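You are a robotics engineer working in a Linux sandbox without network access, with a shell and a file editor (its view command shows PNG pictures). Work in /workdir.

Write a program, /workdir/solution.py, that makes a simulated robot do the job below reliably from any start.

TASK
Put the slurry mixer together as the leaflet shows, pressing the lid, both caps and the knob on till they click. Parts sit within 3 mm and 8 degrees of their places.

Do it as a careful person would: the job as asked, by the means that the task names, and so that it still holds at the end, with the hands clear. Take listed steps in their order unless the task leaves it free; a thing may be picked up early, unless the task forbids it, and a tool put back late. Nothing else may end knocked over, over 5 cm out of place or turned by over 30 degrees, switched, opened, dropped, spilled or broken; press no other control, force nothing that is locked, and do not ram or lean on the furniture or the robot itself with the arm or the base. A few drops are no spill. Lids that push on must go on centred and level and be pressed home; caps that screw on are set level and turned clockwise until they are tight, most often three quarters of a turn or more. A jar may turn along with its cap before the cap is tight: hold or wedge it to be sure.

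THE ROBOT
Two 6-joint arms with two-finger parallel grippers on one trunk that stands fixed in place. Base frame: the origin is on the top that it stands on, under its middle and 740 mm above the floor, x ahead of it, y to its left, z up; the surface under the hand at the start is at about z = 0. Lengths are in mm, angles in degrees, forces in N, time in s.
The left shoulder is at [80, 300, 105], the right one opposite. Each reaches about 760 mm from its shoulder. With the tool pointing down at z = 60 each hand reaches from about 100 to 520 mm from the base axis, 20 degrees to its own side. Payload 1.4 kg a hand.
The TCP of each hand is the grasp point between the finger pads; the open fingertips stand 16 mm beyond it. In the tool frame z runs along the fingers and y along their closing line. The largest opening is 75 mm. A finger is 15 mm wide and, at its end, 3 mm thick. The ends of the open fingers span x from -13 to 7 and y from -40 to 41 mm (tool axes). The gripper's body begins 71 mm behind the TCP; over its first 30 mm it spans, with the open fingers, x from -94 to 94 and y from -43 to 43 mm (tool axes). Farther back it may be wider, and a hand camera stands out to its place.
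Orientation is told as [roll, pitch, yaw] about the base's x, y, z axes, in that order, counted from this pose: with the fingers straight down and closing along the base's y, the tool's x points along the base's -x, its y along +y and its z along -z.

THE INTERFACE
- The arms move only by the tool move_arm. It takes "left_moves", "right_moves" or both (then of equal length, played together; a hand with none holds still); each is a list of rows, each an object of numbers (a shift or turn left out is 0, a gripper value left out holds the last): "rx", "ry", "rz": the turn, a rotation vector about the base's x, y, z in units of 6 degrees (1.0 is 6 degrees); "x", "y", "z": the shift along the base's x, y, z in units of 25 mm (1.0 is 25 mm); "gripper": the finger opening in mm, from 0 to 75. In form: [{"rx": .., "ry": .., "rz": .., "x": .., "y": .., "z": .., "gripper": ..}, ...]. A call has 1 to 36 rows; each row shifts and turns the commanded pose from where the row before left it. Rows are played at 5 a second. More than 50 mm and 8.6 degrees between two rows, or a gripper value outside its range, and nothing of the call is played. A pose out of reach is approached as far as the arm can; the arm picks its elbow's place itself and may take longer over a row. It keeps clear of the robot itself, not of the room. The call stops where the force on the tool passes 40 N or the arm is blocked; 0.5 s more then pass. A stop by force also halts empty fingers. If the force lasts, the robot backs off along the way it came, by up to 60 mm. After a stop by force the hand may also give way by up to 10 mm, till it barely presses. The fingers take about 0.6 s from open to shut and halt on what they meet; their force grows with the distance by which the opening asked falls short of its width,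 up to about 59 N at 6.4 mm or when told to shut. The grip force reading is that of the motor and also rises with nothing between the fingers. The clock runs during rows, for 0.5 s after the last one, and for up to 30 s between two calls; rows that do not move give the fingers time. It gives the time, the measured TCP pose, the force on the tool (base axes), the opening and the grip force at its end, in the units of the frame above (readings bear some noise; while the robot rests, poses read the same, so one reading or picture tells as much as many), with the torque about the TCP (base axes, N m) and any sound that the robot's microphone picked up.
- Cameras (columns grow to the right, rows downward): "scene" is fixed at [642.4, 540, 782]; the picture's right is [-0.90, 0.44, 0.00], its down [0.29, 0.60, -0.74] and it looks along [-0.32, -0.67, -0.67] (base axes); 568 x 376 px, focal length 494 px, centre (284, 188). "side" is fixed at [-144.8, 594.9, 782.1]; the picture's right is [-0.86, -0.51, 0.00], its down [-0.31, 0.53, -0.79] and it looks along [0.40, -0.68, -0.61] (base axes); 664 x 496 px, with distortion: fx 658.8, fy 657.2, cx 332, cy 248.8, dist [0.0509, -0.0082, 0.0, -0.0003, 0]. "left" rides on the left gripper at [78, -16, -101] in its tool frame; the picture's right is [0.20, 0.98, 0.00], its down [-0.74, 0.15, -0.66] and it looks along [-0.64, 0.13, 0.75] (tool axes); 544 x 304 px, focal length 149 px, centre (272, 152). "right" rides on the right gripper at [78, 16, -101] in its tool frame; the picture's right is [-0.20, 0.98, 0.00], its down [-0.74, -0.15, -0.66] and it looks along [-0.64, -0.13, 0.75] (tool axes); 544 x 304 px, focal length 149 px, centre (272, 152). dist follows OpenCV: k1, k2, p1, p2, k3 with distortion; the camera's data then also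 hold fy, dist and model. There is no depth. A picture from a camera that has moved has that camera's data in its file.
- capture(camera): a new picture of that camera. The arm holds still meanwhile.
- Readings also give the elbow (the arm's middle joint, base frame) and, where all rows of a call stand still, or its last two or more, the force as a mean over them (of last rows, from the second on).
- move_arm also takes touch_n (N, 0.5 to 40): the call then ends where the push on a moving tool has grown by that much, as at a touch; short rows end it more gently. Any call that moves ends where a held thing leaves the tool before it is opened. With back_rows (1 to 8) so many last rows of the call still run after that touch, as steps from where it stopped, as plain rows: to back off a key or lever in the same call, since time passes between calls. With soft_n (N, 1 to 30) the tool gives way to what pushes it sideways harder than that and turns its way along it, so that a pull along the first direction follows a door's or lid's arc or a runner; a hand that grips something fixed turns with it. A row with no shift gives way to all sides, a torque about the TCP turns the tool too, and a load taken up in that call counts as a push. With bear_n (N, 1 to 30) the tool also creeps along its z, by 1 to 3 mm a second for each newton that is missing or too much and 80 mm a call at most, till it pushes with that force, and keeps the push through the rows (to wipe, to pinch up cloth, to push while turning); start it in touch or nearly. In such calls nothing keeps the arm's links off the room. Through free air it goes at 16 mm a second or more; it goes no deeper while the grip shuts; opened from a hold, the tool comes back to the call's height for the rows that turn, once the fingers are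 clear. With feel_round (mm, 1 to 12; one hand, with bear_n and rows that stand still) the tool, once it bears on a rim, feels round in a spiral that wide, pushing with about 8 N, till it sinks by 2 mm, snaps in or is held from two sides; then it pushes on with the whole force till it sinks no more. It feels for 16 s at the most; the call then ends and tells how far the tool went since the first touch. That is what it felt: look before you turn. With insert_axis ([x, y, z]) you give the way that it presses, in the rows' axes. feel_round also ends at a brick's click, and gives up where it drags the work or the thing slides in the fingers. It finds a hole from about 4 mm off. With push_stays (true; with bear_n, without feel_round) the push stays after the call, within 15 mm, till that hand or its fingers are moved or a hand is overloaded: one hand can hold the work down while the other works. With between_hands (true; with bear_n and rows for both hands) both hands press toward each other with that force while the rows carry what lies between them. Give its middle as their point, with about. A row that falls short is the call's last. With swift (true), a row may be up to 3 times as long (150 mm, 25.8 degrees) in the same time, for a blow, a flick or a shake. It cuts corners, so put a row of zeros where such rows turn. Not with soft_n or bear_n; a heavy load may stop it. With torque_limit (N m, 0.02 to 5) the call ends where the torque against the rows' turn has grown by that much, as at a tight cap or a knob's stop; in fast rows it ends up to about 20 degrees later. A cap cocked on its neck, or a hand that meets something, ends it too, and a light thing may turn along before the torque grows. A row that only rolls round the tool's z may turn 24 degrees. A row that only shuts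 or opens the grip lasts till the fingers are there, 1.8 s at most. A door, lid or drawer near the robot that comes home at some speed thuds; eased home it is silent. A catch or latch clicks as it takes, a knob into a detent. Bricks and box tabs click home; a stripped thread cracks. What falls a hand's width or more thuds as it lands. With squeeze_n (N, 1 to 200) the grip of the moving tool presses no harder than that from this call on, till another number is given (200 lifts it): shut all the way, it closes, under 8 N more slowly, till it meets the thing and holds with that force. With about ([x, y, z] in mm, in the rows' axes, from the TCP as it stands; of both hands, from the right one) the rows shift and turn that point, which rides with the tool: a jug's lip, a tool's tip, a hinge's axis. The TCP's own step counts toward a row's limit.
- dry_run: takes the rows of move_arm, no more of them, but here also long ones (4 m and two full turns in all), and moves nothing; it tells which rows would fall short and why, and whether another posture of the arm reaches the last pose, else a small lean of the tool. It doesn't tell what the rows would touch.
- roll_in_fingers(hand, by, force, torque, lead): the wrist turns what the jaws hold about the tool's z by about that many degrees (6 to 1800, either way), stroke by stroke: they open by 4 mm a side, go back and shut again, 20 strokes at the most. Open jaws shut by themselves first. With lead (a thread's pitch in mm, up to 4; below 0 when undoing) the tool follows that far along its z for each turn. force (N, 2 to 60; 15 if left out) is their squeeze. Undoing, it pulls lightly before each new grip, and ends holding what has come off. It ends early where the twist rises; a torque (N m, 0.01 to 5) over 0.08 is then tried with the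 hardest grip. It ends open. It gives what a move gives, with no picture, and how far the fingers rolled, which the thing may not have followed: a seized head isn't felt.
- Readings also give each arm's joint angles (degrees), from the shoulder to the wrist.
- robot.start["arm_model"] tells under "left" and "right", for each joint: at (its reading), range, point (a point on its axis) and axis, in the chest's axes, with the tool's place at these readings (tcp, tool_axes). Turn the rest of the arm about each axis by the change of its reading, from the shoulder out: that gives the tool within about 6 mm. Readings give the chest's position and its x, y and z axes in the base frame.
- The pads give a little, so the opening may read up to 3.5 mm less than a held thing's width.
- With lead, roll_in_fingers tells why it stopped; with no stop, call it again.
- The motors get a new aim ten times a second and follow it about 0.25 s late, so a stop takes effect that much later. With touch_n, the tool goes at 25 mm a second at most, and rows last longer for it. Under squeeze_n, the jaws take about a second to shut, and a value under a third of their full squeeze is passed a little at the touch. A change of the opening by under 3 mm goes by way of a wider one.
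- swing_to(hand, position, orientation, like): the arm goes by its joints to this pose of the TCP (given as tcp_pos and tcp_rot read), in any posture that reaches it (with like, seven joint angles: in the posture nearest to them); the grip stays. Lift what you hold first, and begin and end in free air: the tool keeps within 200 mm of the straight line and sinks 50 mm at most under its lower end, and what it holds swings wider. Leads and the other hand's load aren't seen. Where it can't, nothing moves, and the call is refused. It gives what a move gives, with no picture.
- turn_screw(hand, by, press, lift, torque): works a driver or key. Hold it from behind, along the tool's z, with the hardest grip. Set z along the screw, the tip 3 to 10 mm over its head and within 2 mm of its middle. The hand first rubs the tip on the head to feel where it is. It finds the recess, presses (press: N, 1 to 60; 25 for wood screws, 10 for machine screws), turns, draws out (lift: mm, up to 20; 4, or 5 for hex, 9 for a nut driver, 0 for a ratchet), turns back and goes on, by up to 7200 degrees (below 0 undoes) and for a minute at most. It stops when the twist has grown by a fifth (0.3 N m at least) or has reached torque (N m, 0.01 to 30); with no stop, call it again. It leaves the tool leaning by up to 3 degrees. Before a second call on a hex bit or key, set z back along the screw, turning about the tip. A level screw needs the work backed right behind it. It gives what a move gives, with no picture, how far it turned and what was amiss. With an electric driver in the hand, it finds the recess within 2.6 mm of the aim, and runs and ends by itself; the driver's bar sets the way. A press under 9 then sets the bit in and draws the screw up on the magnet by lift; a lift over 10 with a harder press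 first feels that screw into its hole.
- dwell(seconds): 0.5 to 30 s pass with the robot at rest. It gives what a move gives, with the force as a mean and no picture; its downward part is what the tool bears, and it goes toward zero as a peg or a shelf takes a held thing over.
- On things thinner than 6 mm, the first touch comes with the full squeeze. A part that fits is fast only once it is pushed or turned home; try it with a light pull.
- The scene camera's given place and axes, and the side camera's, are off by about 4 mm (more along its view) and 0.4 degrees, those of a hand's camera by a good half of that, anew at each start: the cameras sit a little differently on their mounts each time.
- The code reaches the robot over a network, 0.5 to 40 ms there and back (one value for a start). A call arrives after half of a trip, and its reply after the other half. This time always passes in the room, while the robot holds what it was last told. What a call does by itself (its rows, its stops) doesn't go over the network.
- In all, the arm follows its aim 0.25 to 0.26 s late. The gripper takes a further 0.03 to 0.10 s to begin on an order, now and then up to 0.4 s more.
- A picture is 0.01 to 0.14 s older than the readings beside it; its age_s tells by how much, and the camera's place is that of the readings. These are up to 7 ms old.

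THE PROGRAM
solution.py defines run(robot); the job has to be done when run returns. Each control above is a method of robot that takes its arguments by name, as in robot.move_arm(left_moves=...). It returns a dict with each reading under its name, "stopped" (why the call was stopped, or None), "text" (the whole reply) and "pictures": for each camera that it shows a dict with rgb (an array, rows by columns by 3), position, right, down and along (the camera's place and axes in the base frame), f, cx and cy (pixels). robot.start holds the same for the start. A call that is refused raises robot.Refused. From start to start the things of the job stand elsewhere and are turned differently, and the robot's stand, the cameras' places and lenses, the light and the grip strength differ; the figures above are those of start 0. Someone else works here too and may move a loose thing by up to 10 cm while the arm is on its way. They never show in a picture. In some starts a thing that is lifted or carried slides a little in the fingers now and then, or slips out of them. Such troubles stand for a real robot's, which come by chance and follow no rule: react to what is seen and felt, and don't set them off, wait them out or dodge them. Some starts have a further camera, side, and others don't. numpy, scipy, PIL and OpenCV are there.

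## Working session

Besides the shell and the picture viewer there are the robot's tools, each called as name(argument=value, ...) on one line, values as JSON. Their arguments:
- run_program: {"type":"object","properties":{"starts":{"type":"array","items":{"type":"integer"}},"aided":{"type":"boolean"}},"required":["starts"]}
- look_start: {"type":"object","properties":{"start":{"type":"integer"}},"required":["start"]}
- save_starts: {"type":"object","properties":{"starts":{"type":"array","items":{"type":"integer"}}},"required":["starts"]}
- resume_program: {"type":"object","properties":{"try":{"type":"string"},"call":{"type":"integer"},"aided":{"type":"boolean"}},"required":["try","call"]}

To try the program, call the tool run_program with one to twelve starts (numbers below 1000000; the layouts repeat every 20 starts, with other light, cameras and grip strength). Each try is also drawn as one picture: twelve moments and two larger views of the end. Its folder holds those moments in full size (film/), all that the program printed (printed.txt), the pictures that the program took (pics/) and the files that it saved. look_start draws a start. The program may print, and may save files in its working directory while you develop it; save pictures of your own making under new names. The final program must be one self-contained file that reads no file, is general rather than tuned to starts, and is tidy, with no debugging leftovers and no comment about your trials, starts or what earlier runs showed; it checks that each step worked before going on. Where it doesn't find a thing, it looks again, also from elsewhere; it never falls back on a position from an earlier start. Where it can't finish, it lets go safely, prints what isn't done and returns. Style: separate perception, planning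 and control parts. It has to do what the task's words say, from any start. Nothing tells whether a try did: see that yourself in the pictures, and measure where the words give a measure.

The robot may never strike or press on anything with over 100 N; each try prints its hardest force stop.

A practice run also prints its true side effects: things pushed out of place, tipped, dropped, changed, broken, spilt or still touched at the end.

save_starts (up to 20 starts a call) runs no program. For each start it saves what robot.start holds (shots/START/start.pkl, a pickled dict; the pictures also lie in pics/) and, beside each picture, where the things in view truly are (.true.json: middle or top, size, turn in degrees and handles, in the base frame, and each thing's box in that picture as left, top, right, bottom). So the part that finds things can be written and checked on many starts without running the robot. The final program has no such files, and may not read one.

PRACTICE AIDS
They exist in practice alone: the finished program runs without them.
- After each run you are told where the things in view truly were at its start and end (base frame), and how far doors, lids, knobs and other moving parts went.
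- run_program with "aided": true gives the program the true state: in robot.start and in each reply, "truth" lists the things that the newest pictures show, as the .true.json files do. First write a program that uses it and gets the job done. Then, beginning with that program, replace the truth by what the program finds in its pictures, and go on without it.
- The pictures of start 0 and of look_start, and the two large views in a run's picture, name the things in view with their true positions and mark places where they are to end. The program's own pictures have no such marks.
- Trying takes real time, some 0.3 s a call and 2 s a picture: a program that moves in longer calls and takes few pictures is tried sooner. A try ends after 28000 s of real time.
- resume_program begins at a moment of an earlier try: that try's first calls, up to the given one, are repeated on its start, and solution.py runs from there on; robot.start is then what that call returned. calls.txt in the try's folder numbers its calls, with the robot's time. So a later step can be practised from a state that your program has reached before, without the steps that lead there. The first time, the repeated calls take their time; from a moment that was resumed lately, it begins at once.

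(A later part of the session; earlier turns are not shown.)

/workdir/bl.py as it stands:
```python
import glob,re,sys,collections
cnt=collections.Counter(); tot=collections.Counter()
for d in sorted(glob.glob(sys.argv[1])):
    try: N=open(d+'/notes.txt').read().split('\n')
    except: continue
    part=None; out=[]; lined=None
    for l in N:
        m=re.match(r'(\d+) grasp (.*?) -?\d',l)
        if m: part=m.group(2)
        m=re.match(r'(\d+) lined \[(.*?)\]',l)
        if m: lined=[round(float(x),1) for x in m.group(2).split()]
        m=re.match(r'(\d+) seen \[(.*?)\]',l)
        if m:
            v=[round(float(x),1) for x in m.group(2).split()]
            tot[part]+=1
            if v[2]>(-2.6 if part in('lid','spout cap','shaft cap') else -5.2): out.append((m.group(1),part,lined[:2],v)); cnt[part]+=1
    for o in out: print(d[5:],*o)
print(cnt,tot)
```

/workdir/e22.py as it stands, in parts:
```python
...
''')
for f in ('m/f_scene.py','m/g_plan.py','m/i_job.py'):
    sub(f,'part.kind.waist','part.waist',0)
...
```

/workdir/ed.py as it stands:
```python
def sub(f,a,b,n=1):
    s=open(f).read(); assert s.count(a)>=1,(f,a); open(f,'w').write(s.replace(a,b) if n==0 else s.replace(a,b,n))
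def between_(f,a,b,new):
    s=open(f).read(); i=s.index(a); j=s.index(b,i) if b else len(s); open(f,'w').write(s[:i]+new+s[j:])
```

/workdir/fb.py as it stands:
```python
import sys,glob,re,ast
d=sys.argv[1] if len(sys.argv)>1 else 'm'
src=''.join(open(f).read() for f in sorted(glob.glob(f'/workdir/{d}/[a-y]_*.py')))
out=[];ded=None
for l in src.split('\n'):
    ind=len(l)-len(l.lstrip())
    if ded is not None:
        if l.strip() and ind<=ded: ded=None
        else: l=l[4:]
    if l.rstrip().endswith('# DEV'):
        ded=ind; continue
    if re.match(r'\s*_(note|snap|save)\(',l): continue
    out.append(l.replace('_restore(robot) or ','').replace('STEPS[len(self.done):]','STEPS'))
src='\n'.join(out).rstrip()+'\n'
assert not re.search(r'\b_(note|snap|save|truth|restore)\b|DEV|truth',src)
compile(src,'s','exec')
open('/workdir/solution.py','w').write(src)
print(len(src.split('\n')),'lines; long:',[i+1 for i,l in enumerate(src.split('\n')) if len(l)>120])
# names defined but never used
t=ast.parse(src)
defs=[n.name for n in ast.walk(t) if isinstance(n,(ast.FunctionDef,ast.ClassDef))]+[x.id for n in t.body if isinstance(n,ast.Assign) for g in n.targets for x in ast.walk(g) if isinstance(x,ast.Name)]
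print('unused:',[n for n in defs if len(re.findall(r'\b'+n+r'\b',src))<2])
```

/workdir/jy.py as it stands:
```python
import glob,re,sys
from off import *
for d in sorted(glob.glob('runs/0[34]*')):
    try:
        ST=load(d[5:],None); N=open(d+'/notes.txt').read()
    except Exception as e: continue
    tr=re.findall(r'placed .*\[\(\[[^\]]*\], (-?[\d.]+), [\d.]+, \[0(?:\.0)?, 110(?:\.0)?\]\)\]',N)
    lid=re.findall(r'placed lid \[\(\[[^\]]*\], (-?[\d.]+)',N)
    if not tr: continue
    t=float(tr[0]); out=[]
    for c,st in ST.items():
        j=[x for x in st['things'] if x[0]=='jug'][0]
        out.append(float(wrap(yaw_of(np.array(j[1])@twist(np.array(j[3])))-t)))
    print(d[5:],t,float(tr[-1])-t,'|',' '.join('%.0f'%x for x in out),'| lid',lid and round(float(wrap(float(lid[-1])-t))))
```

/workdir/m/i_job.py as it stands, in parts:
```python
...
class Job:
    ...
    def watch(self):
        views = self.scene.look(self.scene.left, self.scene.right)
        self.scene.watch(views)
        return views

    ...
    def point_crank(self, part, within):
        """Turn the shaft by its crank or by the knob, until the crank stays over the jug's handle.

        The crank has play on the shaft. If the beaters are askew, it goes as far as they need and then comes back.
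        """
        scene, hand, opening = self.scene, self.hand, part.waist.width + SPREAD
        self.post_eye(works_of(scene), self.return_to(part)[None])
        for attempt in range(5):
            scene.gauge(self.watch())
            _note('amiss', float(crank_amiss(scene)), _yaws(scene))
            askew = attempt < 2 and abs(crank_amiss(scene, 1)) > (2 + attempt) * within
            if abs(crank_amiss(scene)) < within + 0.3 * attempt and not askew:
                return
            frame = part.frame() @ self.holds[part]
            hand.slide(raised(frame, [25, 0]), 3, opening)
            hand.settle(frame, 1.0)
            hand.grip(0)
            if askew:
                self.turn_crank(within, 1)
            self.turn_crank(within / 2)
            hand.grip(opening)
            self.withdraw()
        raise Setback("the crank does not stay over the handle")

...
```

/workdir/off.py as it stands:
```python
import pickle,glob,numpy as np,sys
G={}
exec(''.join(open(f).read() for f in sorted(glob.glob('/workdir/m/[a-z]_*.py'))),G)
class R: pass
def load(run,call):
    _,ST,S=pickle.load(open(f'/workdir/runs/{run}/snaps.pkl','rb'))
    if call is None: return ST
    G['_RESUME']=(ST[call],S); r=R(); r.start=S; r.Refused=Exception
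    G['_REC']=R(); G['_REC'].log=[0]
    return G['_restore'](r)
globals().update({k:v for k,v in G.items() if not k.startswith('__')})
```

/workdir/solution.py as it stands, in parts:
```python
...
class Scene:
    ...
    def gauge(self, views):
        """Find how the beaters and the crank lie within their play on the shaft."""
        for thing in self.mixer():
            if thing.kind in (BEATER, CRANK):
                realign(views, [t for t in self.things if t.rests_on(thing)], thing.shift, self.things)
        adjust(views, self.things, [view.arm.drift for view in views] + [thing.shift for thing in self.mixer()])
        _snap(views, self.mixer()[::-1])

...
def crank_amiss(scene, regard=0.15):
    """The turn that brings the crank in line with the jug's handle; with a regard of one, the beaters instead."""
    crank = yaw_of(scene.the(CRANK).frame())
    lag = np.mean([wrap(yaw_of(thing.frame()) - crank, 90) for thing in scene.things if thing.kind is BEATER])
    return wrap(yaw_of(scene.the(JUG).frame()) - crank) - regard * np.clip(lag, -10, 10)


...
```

run_program(starts=[340,348,357,362,367,361,364,370,371,372,376,378], aided=true)

```text
start 340: the program ran to its end; ended at 1174 s after 488 calls; force stops 0; side effects: none; picture: runs/050_start340/film.png
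truly, at the start (base frame, mm): mixer jug middle [241.0, -196.0, 55.0], turned -107.0 degrees; square shaft middle [465.0, 19.0, 81.0], turned -84.0 degrees; wire beater middle [136.0, -25.0, 15.0], turned -157.0 degrees; beater spacer middle [467.0, 116.0, 6.0], turned 41.0 degrees; wire beater middle [367.0, 26.0, 15.0], turned -46.0 degrees; shaft bush middle [455.0, -137.0, 12.0], turned 134.0 degrees; mixer crank middle [376.0, -103.0, 12.0], turned 79.0 degrees; mixer lid middle [398.0, -235.0, 13.0], turned -73.0 degrees; shaft cap middle [497.0, -213.0, 8.0], turned -129.0 degrees; crank knob middle [235.0, -33.0, 14.0], turned -84.0 degrees; spout cap middle [491.0, -321.0, 8.0], turned 17.0 degrees; broccoli crown middle [386.0, 279.0, 29.0], turned -146.0 degrees; broccoli crown middle [386.0, 207.0, 29.0], turned -99.0 degrees; pineapple chunk middle [312.0, 279.0, 18.0], turned -177.0 degrees; pineapple chunk middle [313.0, 206.0, 18.0], turned -130.0 degrees; vegetable board middle [314.0, 207.0, 5.0], turned -90.0 degrees
truly, at the end (base frame, mm): mixer jug middle [241.0, -196.0, 55.0], turned -107.0 degrees; square shaft middle [247.0, -177.0, 83.0], turned -17.0 degrees; wire beater middle [247.0, -176.0, 44.0], turned 163.0 degrees; beater spacer middle [247.0, -177.0, 65.0], turned -13.0 degrees; wire beater middle [247.0, -177.0, 86.0], turned -109.0 degrees; shaft bush middle [247.0, -177.0, 126.0], turned 163.0 degrees; mixer crank middle [242.0, -196.0, 150.0], turned -107.0 degrees; mixer lid middle [247.0, -177.0, 115.0], turned -107.0 degrees; shaft cap middle [247.0, -178.0, 158.0], turned -115.0 degrees; crank knob middle [235.0, -218.0, 159.0], turned -116.0 degrees; spout cap middle [214.0, -167.0, 123.0], turned 31.0 degrees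; pineapple chunk middle [312.0, 279.0, 18.0], turned -177.0 degrees; broccoli crown middle [386.0, 279.0, 29.0], turned -146.0 degrees; mushroom cap middle [242.0, 279.0, 21.0], turned 121.0 degrees; pineapple chunk middle [313.0, 206.0, 18.0], turned -130.0 degrees; broccoli crown middle [386.0, 207.0, 29.0], turned -99.0 degrees
The mixer is put together.

start 348: the program ran to its end; ended at 1137 s after 505 calls; force stops 0; side effects: none; picture: runs/050_start348/film.png
truly, at the start (base frame, mm): mixer jug middle [373.0, -123.0, 55.0], turned 75.0 degrees; square shaft middle [467.0, 46.0, 81.0], turned -90.0 degrees; wire beater middle [120.0, 3.0, 15.0], turned 97.0 degrees; beater spacer middle [399.0, 31.0, 6.0], turned -78.0 degrees; wire beater middle [130.0, -106.0, 15.0], turned -17.0 degrees; shaft bush middle [273.0, -140.0, 12.0], turned -56.0 degrees; mixer crank middle [125.0, -196.0, 12.0], turned 40.0 degrees; mixer lid middle [343.0, -288.0, 13.0], turned 95.0 degrees; shaft cap middle [214.0, -136.0, 8.0], turned 180.0 degrees; crank knob middle [239.0, 48.0, 14.0], turned -177.0 degrees; spout cap middle [233.0, -235.0, 8.0], turned -179.0 degrees; broccoli crown middle [386.0, 279.0, 29.0], turned -146.0 degrees; broccoli crown middle [386.0, 207.0, 29.0], turned -99.0 degrees; pineapple chunk middle [312.0, 279.0, 18.0], turned -177.0 degrees; pineapple chunk middle [313.0, 206.0, 18.0], turned -130.0 degrees; vegetable board middle [314.0, 207.0, 5.0], turned -90.0 degrees
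truly, at the end (base frame, mm): mixer jug middle [373.0, -123.0, 55.0], turned 75.0 degrees; square shaft middle [368.0, -141.0, 83.0], turned -103.0 degrees; wire beater middle [368.0, -142.0, 44.0], turned 77.0 degrees; beater spacer middle [369.0, -142.0, 65.0], turned -104.0 degrees; wire beater middle [368.0, -141.0, 86.0], turned -13.0 degrees; shaft bush middle [368.0, -141.0, 126.0], turned -13.0 degrees; mixer crank middle [374.0, -121.0, 150.0], turned 75.0 degrees; mixer lid middle [368.0, -142.0, 115.0], turned 75.0 degrees; shaft cap middle [369.0, -141.0, 158.0], turned 159.0 degrees; crank knob middle [380.0, -99.0, 159.0], turned 153.0 degrees; spout cap middle [401.0, -151.0, 123.0], turned 176.0 degrees; pineapple chunk middle [312.0, 279.0, 18.0], turned -177.0 degrees; broccoli crown middle [386.0, 279.0, 29.0], turned -146.0 degrees; mushroom cap middle [242.0, 279.0, 21.0], turned 121.0 degrees; pineapple chunk middle [313.0, 206.0, 18.0], turned -130.0 degrees; broccoli crown middle [386.0, 207.0, 29.0], turned -99.0 degrees
Setback with the shaft: the jug is not where it was
Setback with the lid: stopped in row 15 (right hand): the held thing left the tool; the commanded pose is now the measured one
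The mixer is put together.

start 357: the program ran to its end; ended at 1122 s after 509 calls; force stops 0; side effects: none; picture: runs/050_start357/film.png
truly, at the start (base frame, mm): mixer jug middle [346.0, -116.0, 55.0], turned -89.0 degrees; square shaft middle [427.0, 11.0, 81.0], turned -94.0 degrees; wire beater middle [167.0, -36.0, 15.0], turned 23.0 degrees; beater spacer middle [455.0, -60.0, 6.0], turned -36.0 degrees; wire beater middle [298.0, 34.0, 15.0], turned -102.0 degrees; shaft bush middle [475.0, -111.0, 12.0], turned -12.0 degrees; mixer crank middle [251.0, -306.0, 12.0], turned 12.0 degrees; mixer lid middle [459.0, -285.0, 13.0], turned 170.0 degrees; shaft cap middle [164.0, -155.0, 8.0], turned -39.0 degrees; crank knob middle [244.0, -219.0, 14.0], turned -76.0 degrees; spout cap middle [216.0, -157.0, 8.0], turned -98.0 degrees; broccoli crown middle [386.0, 279.0, 29.0], turned -146.0 degrees; broccoli crown middle [386.0, 207.0, 29.0], turned -99.0 degrees; pineapple chunk middle [312.0, 279.0, 18.0], turned -177.0 degrees; pineapple chunk middle [313.0, 206.0, 18.0], turned -130.0 degrees; vegetable board middle [314.0, 207.0, 5.0], turned -90.0 degrees
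truly, at the end (base frame, mm): mixer jug middle [347.0, -116.0, 55.0], turned -89.0 degrees; square shaft middle [347.0, -96.0, 83.0], turned 180.0 degrees; wire beater middle [347.0, -95.0, 44.0], turned 0.0 degrees; beater spacer middle [346.0, -95.0, 65.0], turned -91.0 degrees; wire beater middle [347.0, -95.0, 86.0], turned -92.0 degrees; shaft bush middle [347.0, -96.0, 126.0], turned 0.0 degrees; mixer crank middle [348.0, -116.0, 150.0], turned -89.0 degrees; mixer lid middle [346.0, -96.0, 115.0], turned -90.0 degrees; shaft cap middle [348.0, -96.0, 158.0], turned -32.0 degrees; crank knob middle [349.0, -138.0, 160.0], turned -54.0 degrees; spout cap middle [312.0, -96.0, 123.0], turned -90.0 degrees; pineapple chunk middle [312.0, 279.0, 18.0], turned -177.0 degrees; broccoli crown middle [386.0, 279.0, 29.0], turned -146.0 degrees; mushroom cap middle [242.0, 279.0, 21.0], turned 121.0 degrees; pineapple chunk middle [313.0, 206.0, 18.0], turned -130.0 degrees; broccoli crown middle [386.0, 207.0, 29.0], turned -99.0 degrees
Setback with the lid: it is not where it was
The mixer is put together.

start 362: the program ran to its end; ended at 1410 s after 841 calls; force stops 0; side effects: none; picture: runs/050_start362/film.png
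truly, at the start (base frame, mm): mixer jug middle [439.0, -149.0, 55.0], turned 114.0 degrees; square shaft middle [471.0, -11.0, 81.0], turned -67.0 degrees; wire beater middle [191.0, -73.0, 15.0], turned -79.0 degrees; beater spacer middle [125.0, -242.0, 6.0], turned 92.0 degrees; wire beater middle [364.0, 13.0, 15.0], turned -58.0 degrees; shaft bush middle [311.0, -111.0, 12.0], turned -148.0 degrees; mixer crank middle [311.0, -290.0, 12.0], turned -89.0 degrees; mixer lid middle [435.0, -316.0, 13.0], turned 112.0 degrees; shaft cap middle [248.0, -147.0, 8.0], turned -37.0 degrees; crank knob middle [168.0, -225.0, 14.0], turned 119.0 degrees; spout cap middle [266.0, 42.0, 8.0], turned -59.0 degrees; broccoli crown middle [386.0, 279.0, 29.0], turned -146.0 degrees; broccoli crown middle [386.0, 207.0, 29.0], turned -99.0 degrees; pineapple chunk middle [312.0, 279.0, 18.0], turned -177.0 degrees; pineapple chunk middle [313.0, 206.0, 18.0], turned -130.0 degrees; vegetable board middle [314.0, 207.0, 5.0], turned -90.0 degrees
truly, at the end (base frame, mm): mixer jug middle [440.0, -149.0, 55.0], turned 114.0 degrees; square shaft middle [448.0, -168.0, 83.0], turned -70.0 degrees; wire beater middle [448.0, -167.0, 43.0], turned -163.0 degrees; beater spacer middle [448.0, -168.0, 65.0], turned 19.0 degrees; wire beater middle [448.0, -168.0, 85.0], turned -74.0 degrees; shaft bush middle [448.0, -167.0, 126.0], turned -156.0 degrees; mixer crank middle [439.0, -150.0, 150.0], turned 117.0 degrees; mixer lid middle [448.0, -167.0, 115.0], turned 116.0 degrees; shaft cap middle [448.0, -168.0, 158.0], turned -61.0 degrees; crank knob middle [429.0, -130.0, 160.0], turned 149.0 degrees; spout cap middle [478.0, -152.0, 123.0], turned -87.0 degrees; broccoli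 crown middle [386.0, 279.0, 29.0], turned -146.0 degrees; pineapple chunk middle [313.0, 206.0, 18.0], turned -130.0 degrees; vegetable board middle [314.0, 207.0, 5.0], turned -90.0 degrees; pineapple chunk middle [314.0, 133.0, 18.0], turned -83.0 degrees; broccoli crown middle [386.0, 135.0, 29.0], turned -52.0 degrees
Setback with the spacer: there is no way to grasp it
Setback with the spacer: there is no way to grasp it
Setback with the spacer: there is no way to grasp it
Setback with the spout cap: it is not where it was
The mixer is put together.

start 367: the program ran to its end; ended at 1249 s after 553 calls; force stops 0; side effects: none; picture: runs/050_start367/film.png
truly, at the start (base frame, mm): mixer jug middle [348.0, -127.0, 55.0], turned -160.0 degrees; square shaft middle [461.0, -2.0, 81.0], turned -67.0 degrees; wire beater middle [187.0, 29.0, 15.0], turned 172.0 degrees; beater spacer middle [205.0, -310.0, 6.0], turned 176.0 degrees; wire beater middle [324.0, 19.0, 15.0], turned 61.0 degrees; shaft bush middle [154.0, -318.0, 12.0], turned 97.0 degrees; mixer crank middle [146.0, -69.0, 12.0], turned 56.0 degrees; mixer lid middle [326.0, -287.0, 13.0], turned -132.0 degrees; shaft cap middle [214.0, -94.0, 8.0], turned -87.0 degrees; crank knob middle [181.0, -144.0, 14.0], turned -143.0 degrees; spout cap middle [80.0, -181.0, 8.0], turned 8.0 degrees; broccoli crown middle [386.0, 279.0, 29.0], turned -146.0 degrees; broccoli crown middle [386.0, 207.0, 29.0], turned -99.0 degrees; pineapple chunk middle [312.0, 279.0, 18.0], turned -177.0 degrees; pineapple chunk middle [313.0, 206.0, 18.0], turned -130.0 degrees; vegetable board middle [314.0, 207.0, 5.0], turned -90.0 degrees
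truly, at the end (base frame, mm): mixer jug middle [348.0, -127.0, 55.0], turned -160.0 degrees; square shaft middle [366.0, -120.0, 83.0], turned -72.0 degrees; wire beater middle [366.0, -120.0, 44.0], turned 114.0 degrees; beater spacer middle [366.0, -120.0, 65.0], turned -68.0 degrees; wire beater middle [366.0, -120.0, 86.0], turned 116.0 degrees; shaft bush middle [366.0, -120.0, 126.0], turned -160.0 degrees; mixer crank middle [346.0, -126.0, 150.0], turned -161.0 degrees; mixer lid middle [366.0, -120.0, 115.0], turned -159.0 degrees; shaft cap middle [365.0, -120.0, 158.0], turned -114.0 degrees; crank knob middle [325.0, -133.0, 159.0], turned -153.0 degrees; spout cap middle [354.0, -88.0, 123.0], turned 101.0 degrees; pineapple chunk middle [312.0, 279.0, 18.0], turned -177.0 degrees; broccoli crown middle [386.0, 279.0, 29.0], turned -146.0 degrees; mushroom cap middle [242.0, 279.0, 21.0], turned 121.0 degrees; pineapple chunk middle [313.0, 206.0, 18.0], turned -130.0 degrees; broccoli crown middle [386.0, 207.0, 29.0], turned -99.0 degrees
The mixer is put together.

start 361: the program ran to its end; ended at 1135 s after 488 calls; force stops 0; side effects: none; picture: runs/050_start361/film.png
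truly, at the start (base frame, mm): mixer jug middle [356.0, -135.0, 55.0], turned -90.0 degrees; square shaft middle [468.0, -10.0, 81.0], turned -95.0 degrees; wire beater middle [184.0, -87.0, 15.0], turned -106.0 degrees; beater spacer middle [306.0, -251.0, 6.0], turned 53.0 degrees; wire beater middle [288.0, 13.0, 15.0], turned -94.0 degrees; shaft bush middle [482.0, -225.0, 12.0], turned -23.0 degrees; mixer crank middle [409.0, -288.0, 12.0], turned -150.0 degrees; mixer lid middle [206.0, -257.0, 13.0], turned -116.0 degrees; shaft cap middle [120.0, 48.0, 8.0], turned -12.0 degrees; crank knob middle [377.0, -15.0, 14.0], turned 129.0 degrees; spout cap middle [438.0, -97.0, 8.0], turned -129.0 degrees; broccoli crown middle [386.0, 279.0, 29.0], turned -146.0 degrees; broccoli crown middle [386.0, 207.0, 29.0], turned -99.0 degrees; pineapple chunk middle [312.0, 279.0, 18.0], turned -177.0 degrees; pineapple chunk middle [313.0, 206.0, 18.0], turned -130.0 degrees; vegetable board middle [314.0, 207.0, 5.0], turned -90.0 degrees
truly, at the end (base frame, mm): mixer jug middle [356.0, -135.0, 55.0], turned -90.0 degrees; square shaft middle [356.0, -115.0, 83.0], turned -90.0 degrees; wire beater middle [355.0, -114.0, 85.0], turned -89.0 degrees; beater spacer middle [356.0, -114.0, 65.0], turned 89.0 degrees; wire beater middle [356.0, -115.0, 44.0], turned -88.0 degrees; shaft bush middle [356.0, -115.0, 126.0], turned 4.0 degrees; mixer crank middle [355.0, -135.0, 150.0], turned -90.0 degrees; mixer lid middle [356.0, -115.0, 115.0], turned -90.0 degrees; shaft cap middle [355.0, -115.0, 158.0], turned -63.0 degrees; crank knob middle [355.0, -158.0, 160.0], turned 162.0 degrees; spout cap middle [322.0, -115.0, 123.0], turned -114.0 degrees; pineapple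 chunk middle [312.0, 279.0, 18.0], turned -177.0 degrees; broccoli crown middle [386.0, 279.0, 29.0], turned -146.0 degrees; mushroom cap middle [242.0, 279.0, 21.0], turned 121.0 degrees; pineapple chunk middle [313.0, 206.0, 18.0], turned -130.0 degrees; broccoli crown middle [386.0, 207.0, 29.0], turned -99.0 degrees
The mixer is put together.

start 364: the program ran to its end; ended at 1094 s after 472 calls; force stops 0; side effects: none; picture: runs/050_start364/film.png
truly, at the start (base frame, mm): mixer jug middle [445.0, -138.0, 55.0], turned -100.0 degrees; square shaft middle [416.0, 8.0, 81.0], turned -79.0 degrees; wire beater middle [126.0, -144.0, 15.0], turned 165.0 degrees; beater spacer middle [256.0, -145.0, 6.0], turned 0.0 degrees; wire beater middle [326.0, 39.0, 15.0], turned -6.0 degrees; shaft bush middle [270.0, -45.0, 12.0], turned -85.0 degrees; mixer crank middle [233.0, -262.0, 12.0], turned 109.0 degrees; mixer lid middle [346.0, -287.0, 13.0], turned -99.0 degrees; shaft cap middle [135.0, -240.0, 8.0], turned 41.0 degrees; crank knob middle [330.0, -123.0, 14.0], turned 34.0 degrees; spout cap middle [491.0, -326.0, 8.0], turned 77.0 degrees; broccoli crown middle [386.0, 279.0, 29.0], turned -146.0 degrees; broccoli crown middle [386.0, 207.0, 29.0], turned -99.0 degrees; pineapple chunk middle [312.0, 279.0, 18.0], turned -177.0 degrees; pineapple chunk middle [313.0, 206.0, 18.0], turned -130.0 degrees; vegetable board middle [314.0, 207.0, 5.0], turned -90.0 degrees
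truly, at the end (base frame, mm): mixer jug middle [445.0, -138.0, 55.0], turned -100.0 degrees; square shaft middle [449.0, -118.0, 83.0], turned -99.0 degrees; wire beater middle [449.0, -118.0, 85.0], turned 82.0 degrees; beater spacer middle [449.0, -117.0, 65.0], turned -9.0 degrees; wire beater middle [450.0, -118.0, 43.0], turned -9.0 degrees; shaft bush middle [450.0, -118.0, 126.0], turned -97.0 degrees; mixer crank middle [446.0, -137.0, 150.0], turned -101.0 degrees; mixer lid middle [449.0, -118.0, 115.0], turned -101.0 degrees; shaft cap middle [450.0, -118.0, 158.0], turned -26.0 degrees; crank knob middle [442.0, -159.0, 160.0], turned 25.0 degrees; spout cap middle [416.0, -112.0, 123.0], turned 96.0 degrees; pineapple chunk middle [312.0, 279.0, 18.0], turned -177.0 degrees; broccoli crown middle [386.0, 279.0, 29.0], turned -146.0 degrees; mushroom cap middle [242.0, 279.0, 21.0], turned 121.0 degrees; pineapple chunk middle [313.0, 206.0, 18.0], turned -130.0 degrees; broccoli crown middle [386.0, 207.0, 29.0], turned -99.0 degrees
The mixer is put together.

start 370: the program ran to its end; ended at 1102 s after 486 calls; force stops 0; side effects: none; picture: runs/050_start370/film.png
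truly, at the start (base frame, mm): mixer jug middle [301.0, -112.0, 55.0], turned -87.0 degrees; square shaft middle [451.0, -9.0, 81.0], turned -70.0 degrees; wire beater middle [110.0, -101.0, 15.0], turned -13.0 degrees; beater spacer middle [388.0, -174.0, 6.0], turned 179.0 degrees; wire beater middle [264.0, 25.0, 15.0], turned 114.0 degrees; shaft bush middle [185.0, -131.0, 12.0], turned 177.0 degrees; mixer crank middle [280.0, -300.0, 12.0], turned 128.0 degrees; mixer lid middle [395.0, -291.0, 13.0], turned -114.0 degrees; shaft cap middle [196.0, -175.0, 8.0], turned 12.0 degrees; crank knob middle [212.0, -231.0, 14.0], turned -120.0 degrees; spout cap middle [219.0, -59.0, 8.0], turned -36.0 degrees; broccoli crown middle [386.0, 279.0, 29.0], turned -146.0 degrees; broccoli crown middle [386.0, 207.0, 29.0], turned -99.0 degrees; pineapple chunk middle [312.0, 279.0, 18.0], turned -177.0 degrees; pineapple chunk middle [313.0, 206.0, 18.0], turned -130.0 degrees; vegetable board middle [314.0, 207.0, 5.0], turned -90.0 degrees
truly, at the end (base frame, mm): mixer jug middle [302.0, -112.0, 55.0], turned -87.0 degrees; square shaft middle [301.0, -92.0, 83.0], turned -86.0 degrees; wire beater middle [300.0, -92.0, 43.0], turned -86.0 degrees; beater spacer middle [301.0, -91.0, 65.0], turned -176.0 degrees; wire beater middle [300.0, -91.0, 85.0], turned 92.0 degrees; shaft bush middle [301.0, -92.0, 126.0], turned -175.0 degrees; mixer crank middle [302.0, -111.0, 150.0], turned -87.0 degrees; mixer lid middle [300.0, -92.0, 115.0], turned -87.0 degrees; shaft cap middle [301.0, -92.0, 158.0], turned 28.0 degrees; crank knob middle [304.0, -134.0, 160.0], turned -87.0 degrees; spout cap middle [267.0, -94.0, 123.0], turned -27.0 degrees; pineapple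 chunk middle [312.0, 279.0, 18.0], turned -177.0 degrees; broccoli crown middle [386.0, 279.0, 29.0], turned -146.0 degrees; mushroom cap middle [242.0, 279.0, 21.0], turned 121.0 degrees; pineapple chunk middle [313.0, 206.0, 18.0], turned -130.0 degrees; broccoli crown middle [386.0, 207.0, 29.0], turned -99.0 degrees
Setback with the spacer: it is not where it was
The mixer is put together.

start 371: the program ran to its end; ended at 1131 s after 497 calls; force stops 0; side effects: none; picture: runs/050_start371/film.png
truly, at the start (base frame, mm): mixer jug middle [350.0, -106.0, 55.0], turned 9.0 degrees; square shaft middle [473.0, -27.0, 81.0], turned -102.0 degrees; wire beater middle [220.0, 37.0, 15.0], turned -92.0 degrees; beater spacer middle [458.0, -286.0, 6.0], turned -106.0 degrees; wire beater middle [373.0, 42.0, 15.0], turned -94.0 degrees; shaft bush middle [206.0, -309.0, 12.0], turned 108.0 degrees; mixer crank middle [210.0, -219.0, 12.0], turned -65.0 degrees; mixer lid middle [133.0, -86.0, 13.0], turned 67.0 degrees; shaft cap middle [112.0, -196.0, 8.0], turned 56.0 degrees; crank knob middle [296.0, -229.0, 14.0], turned 49.0 degrees; spout cap middle [158.0, -229.0, 8.0], turned 76.0 degrees; broccoli crown middle [386.0, 279.0, 29.0], turned -146.0 degrees; broccoli crown middle [386.0, 207.0, 29.0], turned -99.0 degrees; pineapple chunk middle [312.0, 279.0, 18.0], turned -177.0 degrees; pineapple chunk middle [313.0, 206.0, 18.0], turned -130.0 degrees; vegetable board middle [314.0, 207.0, 5.0], turned -90.0 degrees
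truly, at the end (base frame, mm): mixer jug middle [350.0, -106.0, 55.0], turned 9.0 degrees; square shaft middle [331.0, -108.0, 83.0], turned -83.0 degrees; wire beater middle [331.0, -108.0, 85.0], turned -81.0 degrees; beater spacer middle [330.0, -108.0, 65.0], turned -82.0 degrees; wire beater middle [331.0, -108.0, 44.0], turned -82.0 degrees; shaft bush middle [331.0, -109.0, 126.0], turned -171.0 degrees; mixer crank middle [351.0, -105.0, 150.0], turned 8.0 degrees; mixer lid middle [331.0, -109.0, 115.0], turned 6.0 degrees; shaft cap middle [331.0, -108.0, 158.0], turned -64.0 degrees; crank knob middle [374.0, -102.0, 159.0], turned 64.0 degrees; spout cap middle [334.0, -143.0, 123.0], turned -13.0 degrees; pineapple chunk middle [312.0, 279.0, 18.0], turned -177.0 degrees; broccoli crown middle [386.0, 279.0, 29.0], turned -146.0 degrees; mushroom cap middle [242.0, 279.0, 21.0], turned 121.0 degrees; pineapple chunk middle [313.0, 206.0, 18.0], turned -130.0 degrees; broccoli crown middle [386.0, 207.0, 29.0], turned -99.0 degrees
Setback with the shaft cap: the arm fell short
The mixer is put together.

start 372: the program ran to its end; ended at 1146 s after 485 calls; force stops 0; side effects: none; picture: runs/050_start372/film.png
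truly, at the start (base frame, mm): mixer jug middle [302.0, -146.0, 55.0], turned -76.0 degrees; square shaft middle [483.0, 31.0, 81.0], turned -88.0 degrees; wire beater middle [235.0, 17.0, 15.0], turned -176.0 degrees; beater spacer middle [151.0, -250.0, 6.0], turned -3.0 degrees; wire beater middle [384.0, -3.0, 15.0], turned 171.0 degrees; shaft bush middle [445.0, -143.0, 12.0], turned 159.0 degrees; mixer crank middle [139.0, -186.0, 12.0], turned 30.0 degrees; mixer lid middle [280.0, -308.0, 13.0], turned -178.0 degrees; shaft cap middle [449.0, -284.0, 8.0], turned 108.0 degrees; crank knob middle [141.0, 57.0, 14.0], turned 41.0 degrees; spout cap middle [202.0, -222.0, 8.0], turned 36.0 degrees; broccoli crown middle [386.0, 279.0, 29.0], turned -146.0 degrees; broccoli crown middle [386.0, 207.0, 29.0], turned -99.0 degrees; pineapple chunk middle [312.0, 279.0, 18.0], turned -177.0 degrees; pineapple chunk middle [313.0, 206.0, 18.0], turned -130.0 degrees; vegetable board middle [314.0, 207.0, 5.0], turned -90.0 degrees
truly, at the end (base frame, mm): mixer jug middle [302.0, -146.0, 55.0], turned -76.0 degrees; square shaft middle [297.0, -126.0, 83.0], turned -74.0 degrees; wire beater middle [297.0, -126.0, 43.0], turned -169.0 degrees; beater spacer middle [297.0, -126.0, 65.0], turned -164.0 degrees; wire beater middle [297.0, -126.0, 85.0], turned -164.0 degrees; shaft bush middle [297.0, -126.0, 126.0], turned 112.0 degrees; mixer crank middle [302.0, -146.0, 150.0], turned -75.0 degrees; mixer lid middle [297.0, -127.0, 115.0], turned -75.0 degrees; shaft cap middle [297.0, -126.0, 158.0], turned 137.0 degrees; crank knob middle [308.0, -167.0, 160.0], turned -28.0 degrees; spout cap middle [264.0, -135.0, 123.0], turned 74.0 degrees; pineapple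 chunk middle [312.0, 279.0, 18.0], turned -177.0 degrees; broccoli crown middle [386.0, 279.0, 29.0], turned -146.0 degrees; mushroom cap middle [242.0, 279.0, 21.0], turned 121.0 degrees; pineapple chunk middle [313.0, 206.0, 18.0], turned -130.0 degrees; broccoli crown middle [386.0, 207.0, 29.0], turned -99.0 degrees
The mixer is put together.

start 376: the program ran to its end; ended at 1039 s after 457 calls; force stops 0; side effects: none; picture: runs/050_start376/film.png
truly, at the start (base frame, mm): mixer jug middle [432.0, -129.0, 55.0], turned -116.0 degrees; square shaft middle [468.0, 3.0, 81.0], turned -91.0 degrees; wire beater middle [136.0, 27.0, 15.0], turned 104.0 degrees; beater spacer middle [327.0, -122.0, 6.0], turned -175.0 degrees; wire beater middle [304.0, 31.0, 15.0], turned -43.0 degrees; shaft bush middle [201.0, -279.0, 12.0], turned 180.0 degrees; mixer crank middle [264.0, -314.0, 12.0], turned 101.0 degrees; mixer lid middle [102.0, -136.0, 13.0], turned -114.0 degrees; shaft cap middle [373.0, -291.0, 8.0], turned -23.0 degrees; crank knob middle [228.0, -83.0, 14.0], turned -164.0 degrees; spout cap middle [213.0, -146.0, 8.0], turned -148.0 degrees; broccoli crown middle [386.0, 279.0, 29.0], turned -146.0 degrees; broccoli crown middle [386.0, 207.0, 29.0], turned -99.0 degrees; pineapple chunk middle [312.0, 279.0, 18.0], turned -177.0 degrees; pineapple chunk middle [313.0, 206.0, 18.0], turned -130.0 degrees; vegetable board middle [314.0, 207.0, 5.0], turned -90.0 degrees
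truly, at the end (base frame, mm): mixer jug middle [432.0, -129.0, 55.0], turned -116.0 degrees; square shaft middle [441.0, -111.0, 83.0], turned -27.0 degrees; wire beater middle [441.0, -110.0, 85.0], turned 65.0 degrees; beater spacer middle [441.0, -110.0, 65.0], turned 154.0 degrees; wire beater middle [441.0, -110.0, 44.0], turned -26.0 degrees; shaft bush middle [441.0, -111.0, 126.0], turned -118.0 degrees; mixer crank middle [432.0, -128.0, 150.0], turned -117.0 degrees; mixer lid middle [441.0, -111.0, 115.0], turned -116.0 degrees; shaft cap middle [440.0, -110.0, 158.0], turned 2.0 degrees; crank knob middle [421.0, -148.0, 160.0], turned 170.0 degrees; spout cap middle [411.0, -96.0, 123.0], turned -175.0 degrees; pineapple chunk middle [312.0, 279.0, 18.0], turned -177.0 degrees; broccoli crown middle [386.0, 279.0, 29.0], turned -146.0 degrees; mushroom cap middle [242.0, 279.0, 21.0], turned 121.0 degrees; pineapple chunk middle [313.0, 206.0, 18.0], turned -130.0 degrees; broccoli crown middle [386.0, 207.0, 29.0], turned -99.0 degrees
The mixer is put together.

start 378: the program ran to its end; ended at 1003 s after 447 calls; force stops 0; side effects: none; picture: runs/050_start378/film.png
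truly, at the start (base frame, mm): mixer jug middle [335.0, -118.0, 55.0], turned -2.0 degrees; square shaft middle [464.0, 21.0, 81.0], turned -90.0 degrees; wire beater middle [146.0, 17.0, 15.0], turned 82.0 degrees; beater spacer middle [370.0, 1.0, 6.0], turned -133.0 degrees; wire beater middle [251.0, 33.0, 15.0], turned -79.0 degrees; shaft bush middle [486.0, -45.0, 12.0], turned 65.0 degrees; mixer crank middle [186.0, -65.0, 12.0], turned 147.0 degrees; mixer lid middle [401.0, -340.0, 13.0], turned -20.0 degrees; shaft cap middle [303.0, -332.0, 8.0], turned 122.0 degrees; crank knob middle [274.0, -272.0, 14.0], turned 88.0 degrees; spout cap middle [222.0, -208.0, 8.0], turned 84.0 degrees; broccoli crown middle [386.0, 279.0, 29.0], turned -146.0 degrees; broccoli crown middle [386.0, 207.0, 29.0], turned -99.0 degrees; pineapple chunk middle [312.0, 279.0, 18.0], turned -177.0 degrees; pineapple chunk middle [313.0, 206.0, 18.0], turned -130.0 degrees; vegetable board middle [314.0, 207.0, 5.0], turned -90.0 degrees
truly, at the end (base frame, mm): mixer jug middle [335.0, -118.0, 55.0], turned -1.0 degrees; square shaft middle [315.0, -118.0, 83.0], turned -90.0 degrees; wire beater middle [314.0, -118.0, 44.0], turned 90.0 degrees; beater spacer middle [315.0, -118.0, 65.0], turned -91.0 degrees; wire beater middle [315.0, -118.0, 86.0], turned -90.0 degrees; shaft bush middle [315.0, -118.0, 126.0], turned 91.0 degrees; mixer crank middle [336.0, -118.0, 150.0], turned 0.0 degrees; mixer lid middle [315.0, -118.0, 115.0], turned -2.0 degrees; shaft cap middle [315.0, -117.0, 158.0], turned 161.0 degrees; crank knob middle [358.0, -118.0, 159.0], turned 107.0 degrees; spout cap middle [314.0, -152.0, 123.0], turned 129.0 degrees; pineapple chunk middle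 [312.0, 279.0, 18.0], turned -177.0 degrees; broccoli crown middle [386.0, 279.0, 29.0], turned -146.0 degrees; mushroom cap middle [242.0, 279.0, 21.0], turned 121.0 degrees; pineapple chunk middle [313.0, 206.0, 18.0], turned -130.0 degrees; broccoli crown middle [386.0, 207.0, 29.0], turned -99.0 degrees
The mixer is put together.
```

```bash
cd /workdir; python3 bl.py 'runs/050*'; grep -H -B1 -A0 'shaken' runs/050*/notes.txt | cut -c1-140; grep -H ' spout -\?[0-9]' runs/050*/notes.txt | cut -c1-120; sed -i "s/0\[34\]\*/05*/" jy.py; python3 jy.py; grep -H 'amiss' runs/050_start36[27]/notes.txt | cut -c1-160
```

```text
050_start357 353 bush [-0.1, 0.7] [0.7, -0.1, -4.7]
Counter({'bush': 1}) Counter({'bush': 25, 'beater': 24, 'lid': 24, 'shaft': 12, 'spacer': 12, 'spout cap': 12, 'crank': 12, 'shaft cap': 12, 'knob': 12})
runs/050_start357/notes.txt-365 in [-0.2  -0.47 -2.06] [-2.9, -2.6, 3.9]
runs/050_start357/notes.txt:366 shaken [ 0.64 -0.56 -4.28] [2.1, 0.0, 1.7]
--
runs/050_start361/notes.txt-338 in [-0.94 -0.46 -2.43] [-2.6, -1.7, 4.8]
runs/050_start361/notes.txt:339 shaken [ 0.01 -0.28 -6.3 ] [-0.3, -1.2, -0.7]
--
runs/050_start372/notes.txt-331 in [-0.37  0.69 -1.67] [-2.1, -1.4, 8.4]
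runs/050_start372/notes.txt:332 shaken [-0.11 -0.08 -6.24] [0.8, 0.5, 0.9]
--
runs/050_start376/notes.txt-312 in [-0.79 -0.9  -1.67] [-1.5, -0.8, 4.4]
runs/050_start376/notes.txt:313 shaken [-0.22 -0.66 -5.36] [-0.4, 1.0, -0.2]
runs/050_start340/notes.txt:222 spout -0.20 -107.50 [([248.0, -176.0, 151.0], -107.0, 1, [137.0, 165.0])]
runs/050_start348/notes.txt:280 spout 0.20 75.80 [([370.0, -142.0, 151.0], 74.0, 1, [137.0, 165.0])]
runs/050_start357/notes.txt:261 spout -0.10 -89.00 [([347.0, -95.0, 152.0], -90.0, 1, [138.0, 165.0])]
runs/050_start361/notes.txt:239 spout 0.50 -90.20 [([357.0, -114.0, 149.0], -90.0, 1, [136.0, 163.0])]
runs/050_start362/notes.txt:504 spout -1.40 113.50 [([448.0, -167.0, 150.0], 115.0, 1, [136.0, 164.0])]
runs/050_start364/notes.txt:215 spout 0.60 -100.30 [([448.0, -118.0, 151.0], -101.0, 1, [137.0, 165.0])]
runs/050_start367/notes.txt:216 spout -0.10 -162.80 [([367.0, -120.0, 151.0], -160.0, 1, [137.0, 164.0])]
runs/050_start370/notes.txt:264 spout 0.20 -87.90 [([301.0, -92.0, 151.0], -87.0, 0, [137.0, 164.0])]
runs/050_start371/notes.txt:231 spout 1.80 10.10 [([331.0, -108.0, 150.0], 7.0, 1, [136.0, 164.0])]
runs/050_start372/notes.txt:227 spout 0.70 -74.50 [([297.0, -126.0, 149.0], -76.0, 1, [136.0, 163.0])]
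runs/050_start376/notes.txt:221 spout 0.40 -117.70 [([442.0, -111.0, 150.0], -116.0, 0, [136.0, 163.0])]
runs/050_start378/notes.txt:215 spout 1.40 1.10 [([315.0, -117.0, 150.0], -1.0, 0, [137.0, 163.0])]
050_start340 -107.0 0.0 | 0 -2 0 0 -0 -0 -0 -0 -0 0 | lid 0
050_start348 75.0 0.0 | 1 2 1 1 1 2 1 1 1 1 | lid 1
050_start357 -89.0 0.0 | 0 -1 -1 -0 -1 0 -1 -0 -0 -0 | lid -1
050_start361 -90.0 0.0 | -0 -0 -0 -1 -0 -1 -0 -1 -0 -0 -0 | lid 0
050_start362 114.0 0.0 | 1 1 1 1 1 1 1 1 1 1 | lid 2
050_start364 -100.0 0.0 | -1 -1 -1 -1 -1 -1 -1 -1 -1 -0 | lid -1
050_start367 -160.0 0.0 | -1 -1 -2 -1 -2 -1 -2 -1 -1 -1 | lid 1
050_start370 -87.0 0.0 | -1 -1 -1 -1 -1 -1 -1 -1 -1 -1 | lid 0
050_start371 9.0 0.0 | -0 0 -0 -0 -1 -0 -0 -0 -0 -0 | lid -3
050_start372 -76.0 0.0 | 1 1 1 0 1 1 1 1 1 1 | lid 1
050_start376 -116.0 0.0 | -2 -2 -2 -2 -2 -1 -2 -2 -2 -2 | lid 0
050_start378 -2.0 1.0 | 1 0 1 1 1 1 1 2 2 2 | lid -1
runs/050_start362/notes.txt:701 amiss 2.04 est c-2.1 s-1 b-1 -2 | true c-2 s-2 b-1 -2 sp1 bu-2
runs/050_start362/notes.txt:796 amiss 3.79 est c-3.4 s-5 b-6 -7 | true c-2 s-2 b-6 -6 sp-4 bu-3
runs/050_start362/notes.txt:800  held amiss (1,) 6.30 est c-3.3 s-5 b-6 -7 | true c-2 s-2 b-6 -6 sp-4 bu-3
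runs/050_start362/notes.txt:803  held amiss (1,) 6.24 est c3.4 s-1 b-5 -7 | true c4 s-2 b-5 -6 sp-3 bu-2
runs/050_start362/notes.txt:806  held amiss (1,) 1.42 est c8.6 s3 b-2 -3 | true c10 s1 b-2 -3 sp0 bu0
runs/050_start362/notes.txt:808  held amiss () -7.09 est c8.6 s3 b-3 -3 | true c10 s1 b-2 -3 sp0 bu0
runs/050_start362/notes.txt:811  held amiss () -1.66 est c2.8 s-1 b-3 -6 | true c3 s1 b-2 -3 sp0 bu0
runs/050_start362/notes.txt:814  held amiss () 0.16 est c0.8 s-3 b-4 -7 | true c1 s-1 b-4 -5 sp-2 bu0
runs/050_start362/notes.txt:818 amiss -0.18 est c1.2 s-2 b-4 -6 | true c1 s-1 b-4 -5 sp-2 bu0
runs/050_start362/notes.txt:822  held amiss (1,) 4.74 est c0.9 s-2 b-3 -6 | true c1 s0 b-3 -4 sp-1 bu0
runs/050_start362/notes.txt:825  held amiss (1,) 4.12 est c5.6 s1 b-3 -5 | true c6 s1 b-2 -3 sp0 bu1
runs/050_start362/notes.txt:828  held amiss (1,) 1.24 est c8.8 s3 b-1 -2 | true c10 s2 b-1 -2 sp1 bu2
runs/050_start362/notes.txt:830  held amiss () -7.28 est c8.8 s3 b-1 -3 | true c10 s2 b-1 -2 sp1 bu2
runs/050_start362/notes.txt:833  held amiss () -0.04 est c1.4 s-3 b-7 -8 | true c3 s-5 b-8 -9 sp-6 bu0
runs/050_start362/notes.txt:837 amiss -0.11 est c1.4 s-3 b-7 -7 | true c3 s-4 b-7 -8 sp-5 bu0
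runs/050_start367/notes.txt:417 amiss -3.51 est c3.2 s5 b5 6 | true c3 s3 b5 6 sp3 bu4
runs/050_start367/notes.txt:508 amiss -4.92 est c3.9 s8 b10 12 | true c4 s4 b10 12 sp8 bu4
runs/050_start367/notes.txt:512  held amiss (1,) -10.08 est c2.5 s7 b9 11 | true c3 s4 b10 11 sp7 bu4
runs/050_start367/notes.txt:515  held amiss (1,) -3.50 est c-6.5 s1 b7 8 | true c-7 s1 b7 9 sp5 bu3
runs/050_start367/notes.txt:518  held amiss (1,) -0.07 est c-9.9 s-2 b4 6 | true c-11 s-1 b5 6 sp2 bu1
runs/050_start367/notes.txt:520  held amiss () 8.47 est c-10.0 s-2 b4 6 | true c-11 s-1 b5 6 sp2 bu1
runs/050_start367/notes.txt:523  held amiss () 0.09 est c-1.0 s3 b4 6 | true c-2 s-1 b5 6 sp2 bu2
runs/050_start367/notes.txt:527 amiss 1.08 est c-2.2 s2 b4 6 | true c-2 s-1 b5 6 sp2 bu2
runs/050_start367/notes.txt:531  held amiss (1,) -4.45 est c-3.2 s1 b4 5 | true c-4 s-2 b4 5 sp1 bu2
runs/050_start367/notes.txt:534  held amiss (1,) -2.77 est c-7.2 s-1 b3 5 | true c-9 s-3 b3 5 sp1 bu0
runs/050_start367/notes.txt:537  held amiss (1,) 0.20 est c-10.2 s-3 b3 4 | true c-11 s-3 b3 5 sp0 bu-1
runs/050_start367/notes.txt:539  held amiss () 8.69 est c-10.2 s-3 b3 4 | true c-11 s-3 b3 5 sp1 bu-1
runs/050_start367/notes.txt:542  held amiss () 1.11 est c-2.0 s2 b3 5 | true c-3 s-3 b4 5 sp1 bu0
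runs/050_start367/notes.txt:545  held amiss () 0.18 est c-1.0 s2 b4 6 | true c-1 s-2 b4 6 sp2 bu0
runs/050_start367/notes.txt:549 amiss 0.53 est c-1.4 s2 b4 6 | true c-1 s-2 b4 6 sp2 bu0
```

```bash
cd /workdir && python3 fb.py && cp solution.py bak/solution_m14.py && wc solution.py && grep -n '_note\|_snap\|_save\|DEV\|_truth\|open(' solution.py; grep -B12 -A6 'SETBACK' runs/050_start371/notes.txt | grep -v 'drift\|jugmatch\|watch' | cut -c1-260
```

```text
2229 lines; long: []
unused: []
  2228  13239 110184 solution.py
389 amiss -0.69 est c0.6 s1 b1 2 | true c1 s1 b1 2 sp1 bu0
389 placed crank [([351.0, -105.0, 149.0], 10.0, 7, [134.0, 165.0])] [([350.0, -106.0, 55.0], 9.0, 0, [0.0, 110.0])]
391 SAVE 8 cpu 138
391 grasp shaft cap 34.36 True tilt -30 [ 21.  -0. 144.  61.  71.  31.] [ 14.   1. 104.  68.  59. 102.]
395 checkjug 0.56
397 checkjug 0.47
397 confirm shaft cap 0.78 [-0.03 -0.06  0.    0.   -0.   -0.  ]
398 TEXT right hand out of reach, approached as far as the arm can: row 7 (row 7: the arm would meet the robot's body; short by 3.0 mm and 0.0 degrees)
399 SETBACK the arm fell short
401 grasp shaft cap 33.94 True tilt -25 [ 24.  -6. 145.  61.  72.  34.] [ 16.   1. 101.  71.  63. 104.]
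404 no way right [ 29.  -6. 133.  73.  70.  40.]
404 grasp shaft cap 34.31 True tilt -30 [ 21.   0. 144.  62.  70.  31.] [ 14.   1. 104.  68.  58. 102.]
407 no way right [ 27.  -2. 132.  74.  68.  36.]
407 grasp shaft cap 33.50 True tilt -20 [ 47.  -1. 138.  62.  82.  15.] [ 18.   2.  98.  73.  68. 106.]
```

```bash
cd /workdir && python3 - <<'E'
from ed import *
sub('m/i_job.py','''        for attempt in range(5):
            scene.gauge(self.watch())''','''        for attempt in range(7):
            scene.gauge(self.watch())''')
sub('m/i_job.py','askew = attempt < 2 and abs(crank_amiss(scene, 1)) > (2 + attempt) * within','askew = attempt < 4 and abs(crank_amiss(scene, 1)) > min(2 + attempt, 3.7) * within')
E
cp -r m bak/m15; python3 fb.py && cp solution.py bak/solution_m15.py; grep -n '#\|"""' solution.py | grep -v '=====' | cut -c1-170 | sed -n 1,230p | awk '{$1=$1};1' | grep -i 'start \|trial\|run\|earlier\|debug\|layout\|seen in'; grep -n 'print(' solution.py
```

```text
2229 lines; long: []
unused: []
234:LEAFLET_LEAN = rot((0, -60, 0)) # x runs up the sheet, z out of it
1210: jug.shift.value[5] = 0.0 # the handle hardly shows from close by: start from the turn seen from afar
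1297: """A lenient measure, since the robot's dry run has the last word on this."""
2155:                print(f"Setback with the {part.kind.name}: {trouble}")
2222:        print("The mixer is put together.")
2224:        print(f"Stopped: {trouble}. Not put on: " + ", ".join(step.kind.name for step in STEPS[len(job.done):]))
2228:        print(f"The hands could not be put away: {trouble}")
```

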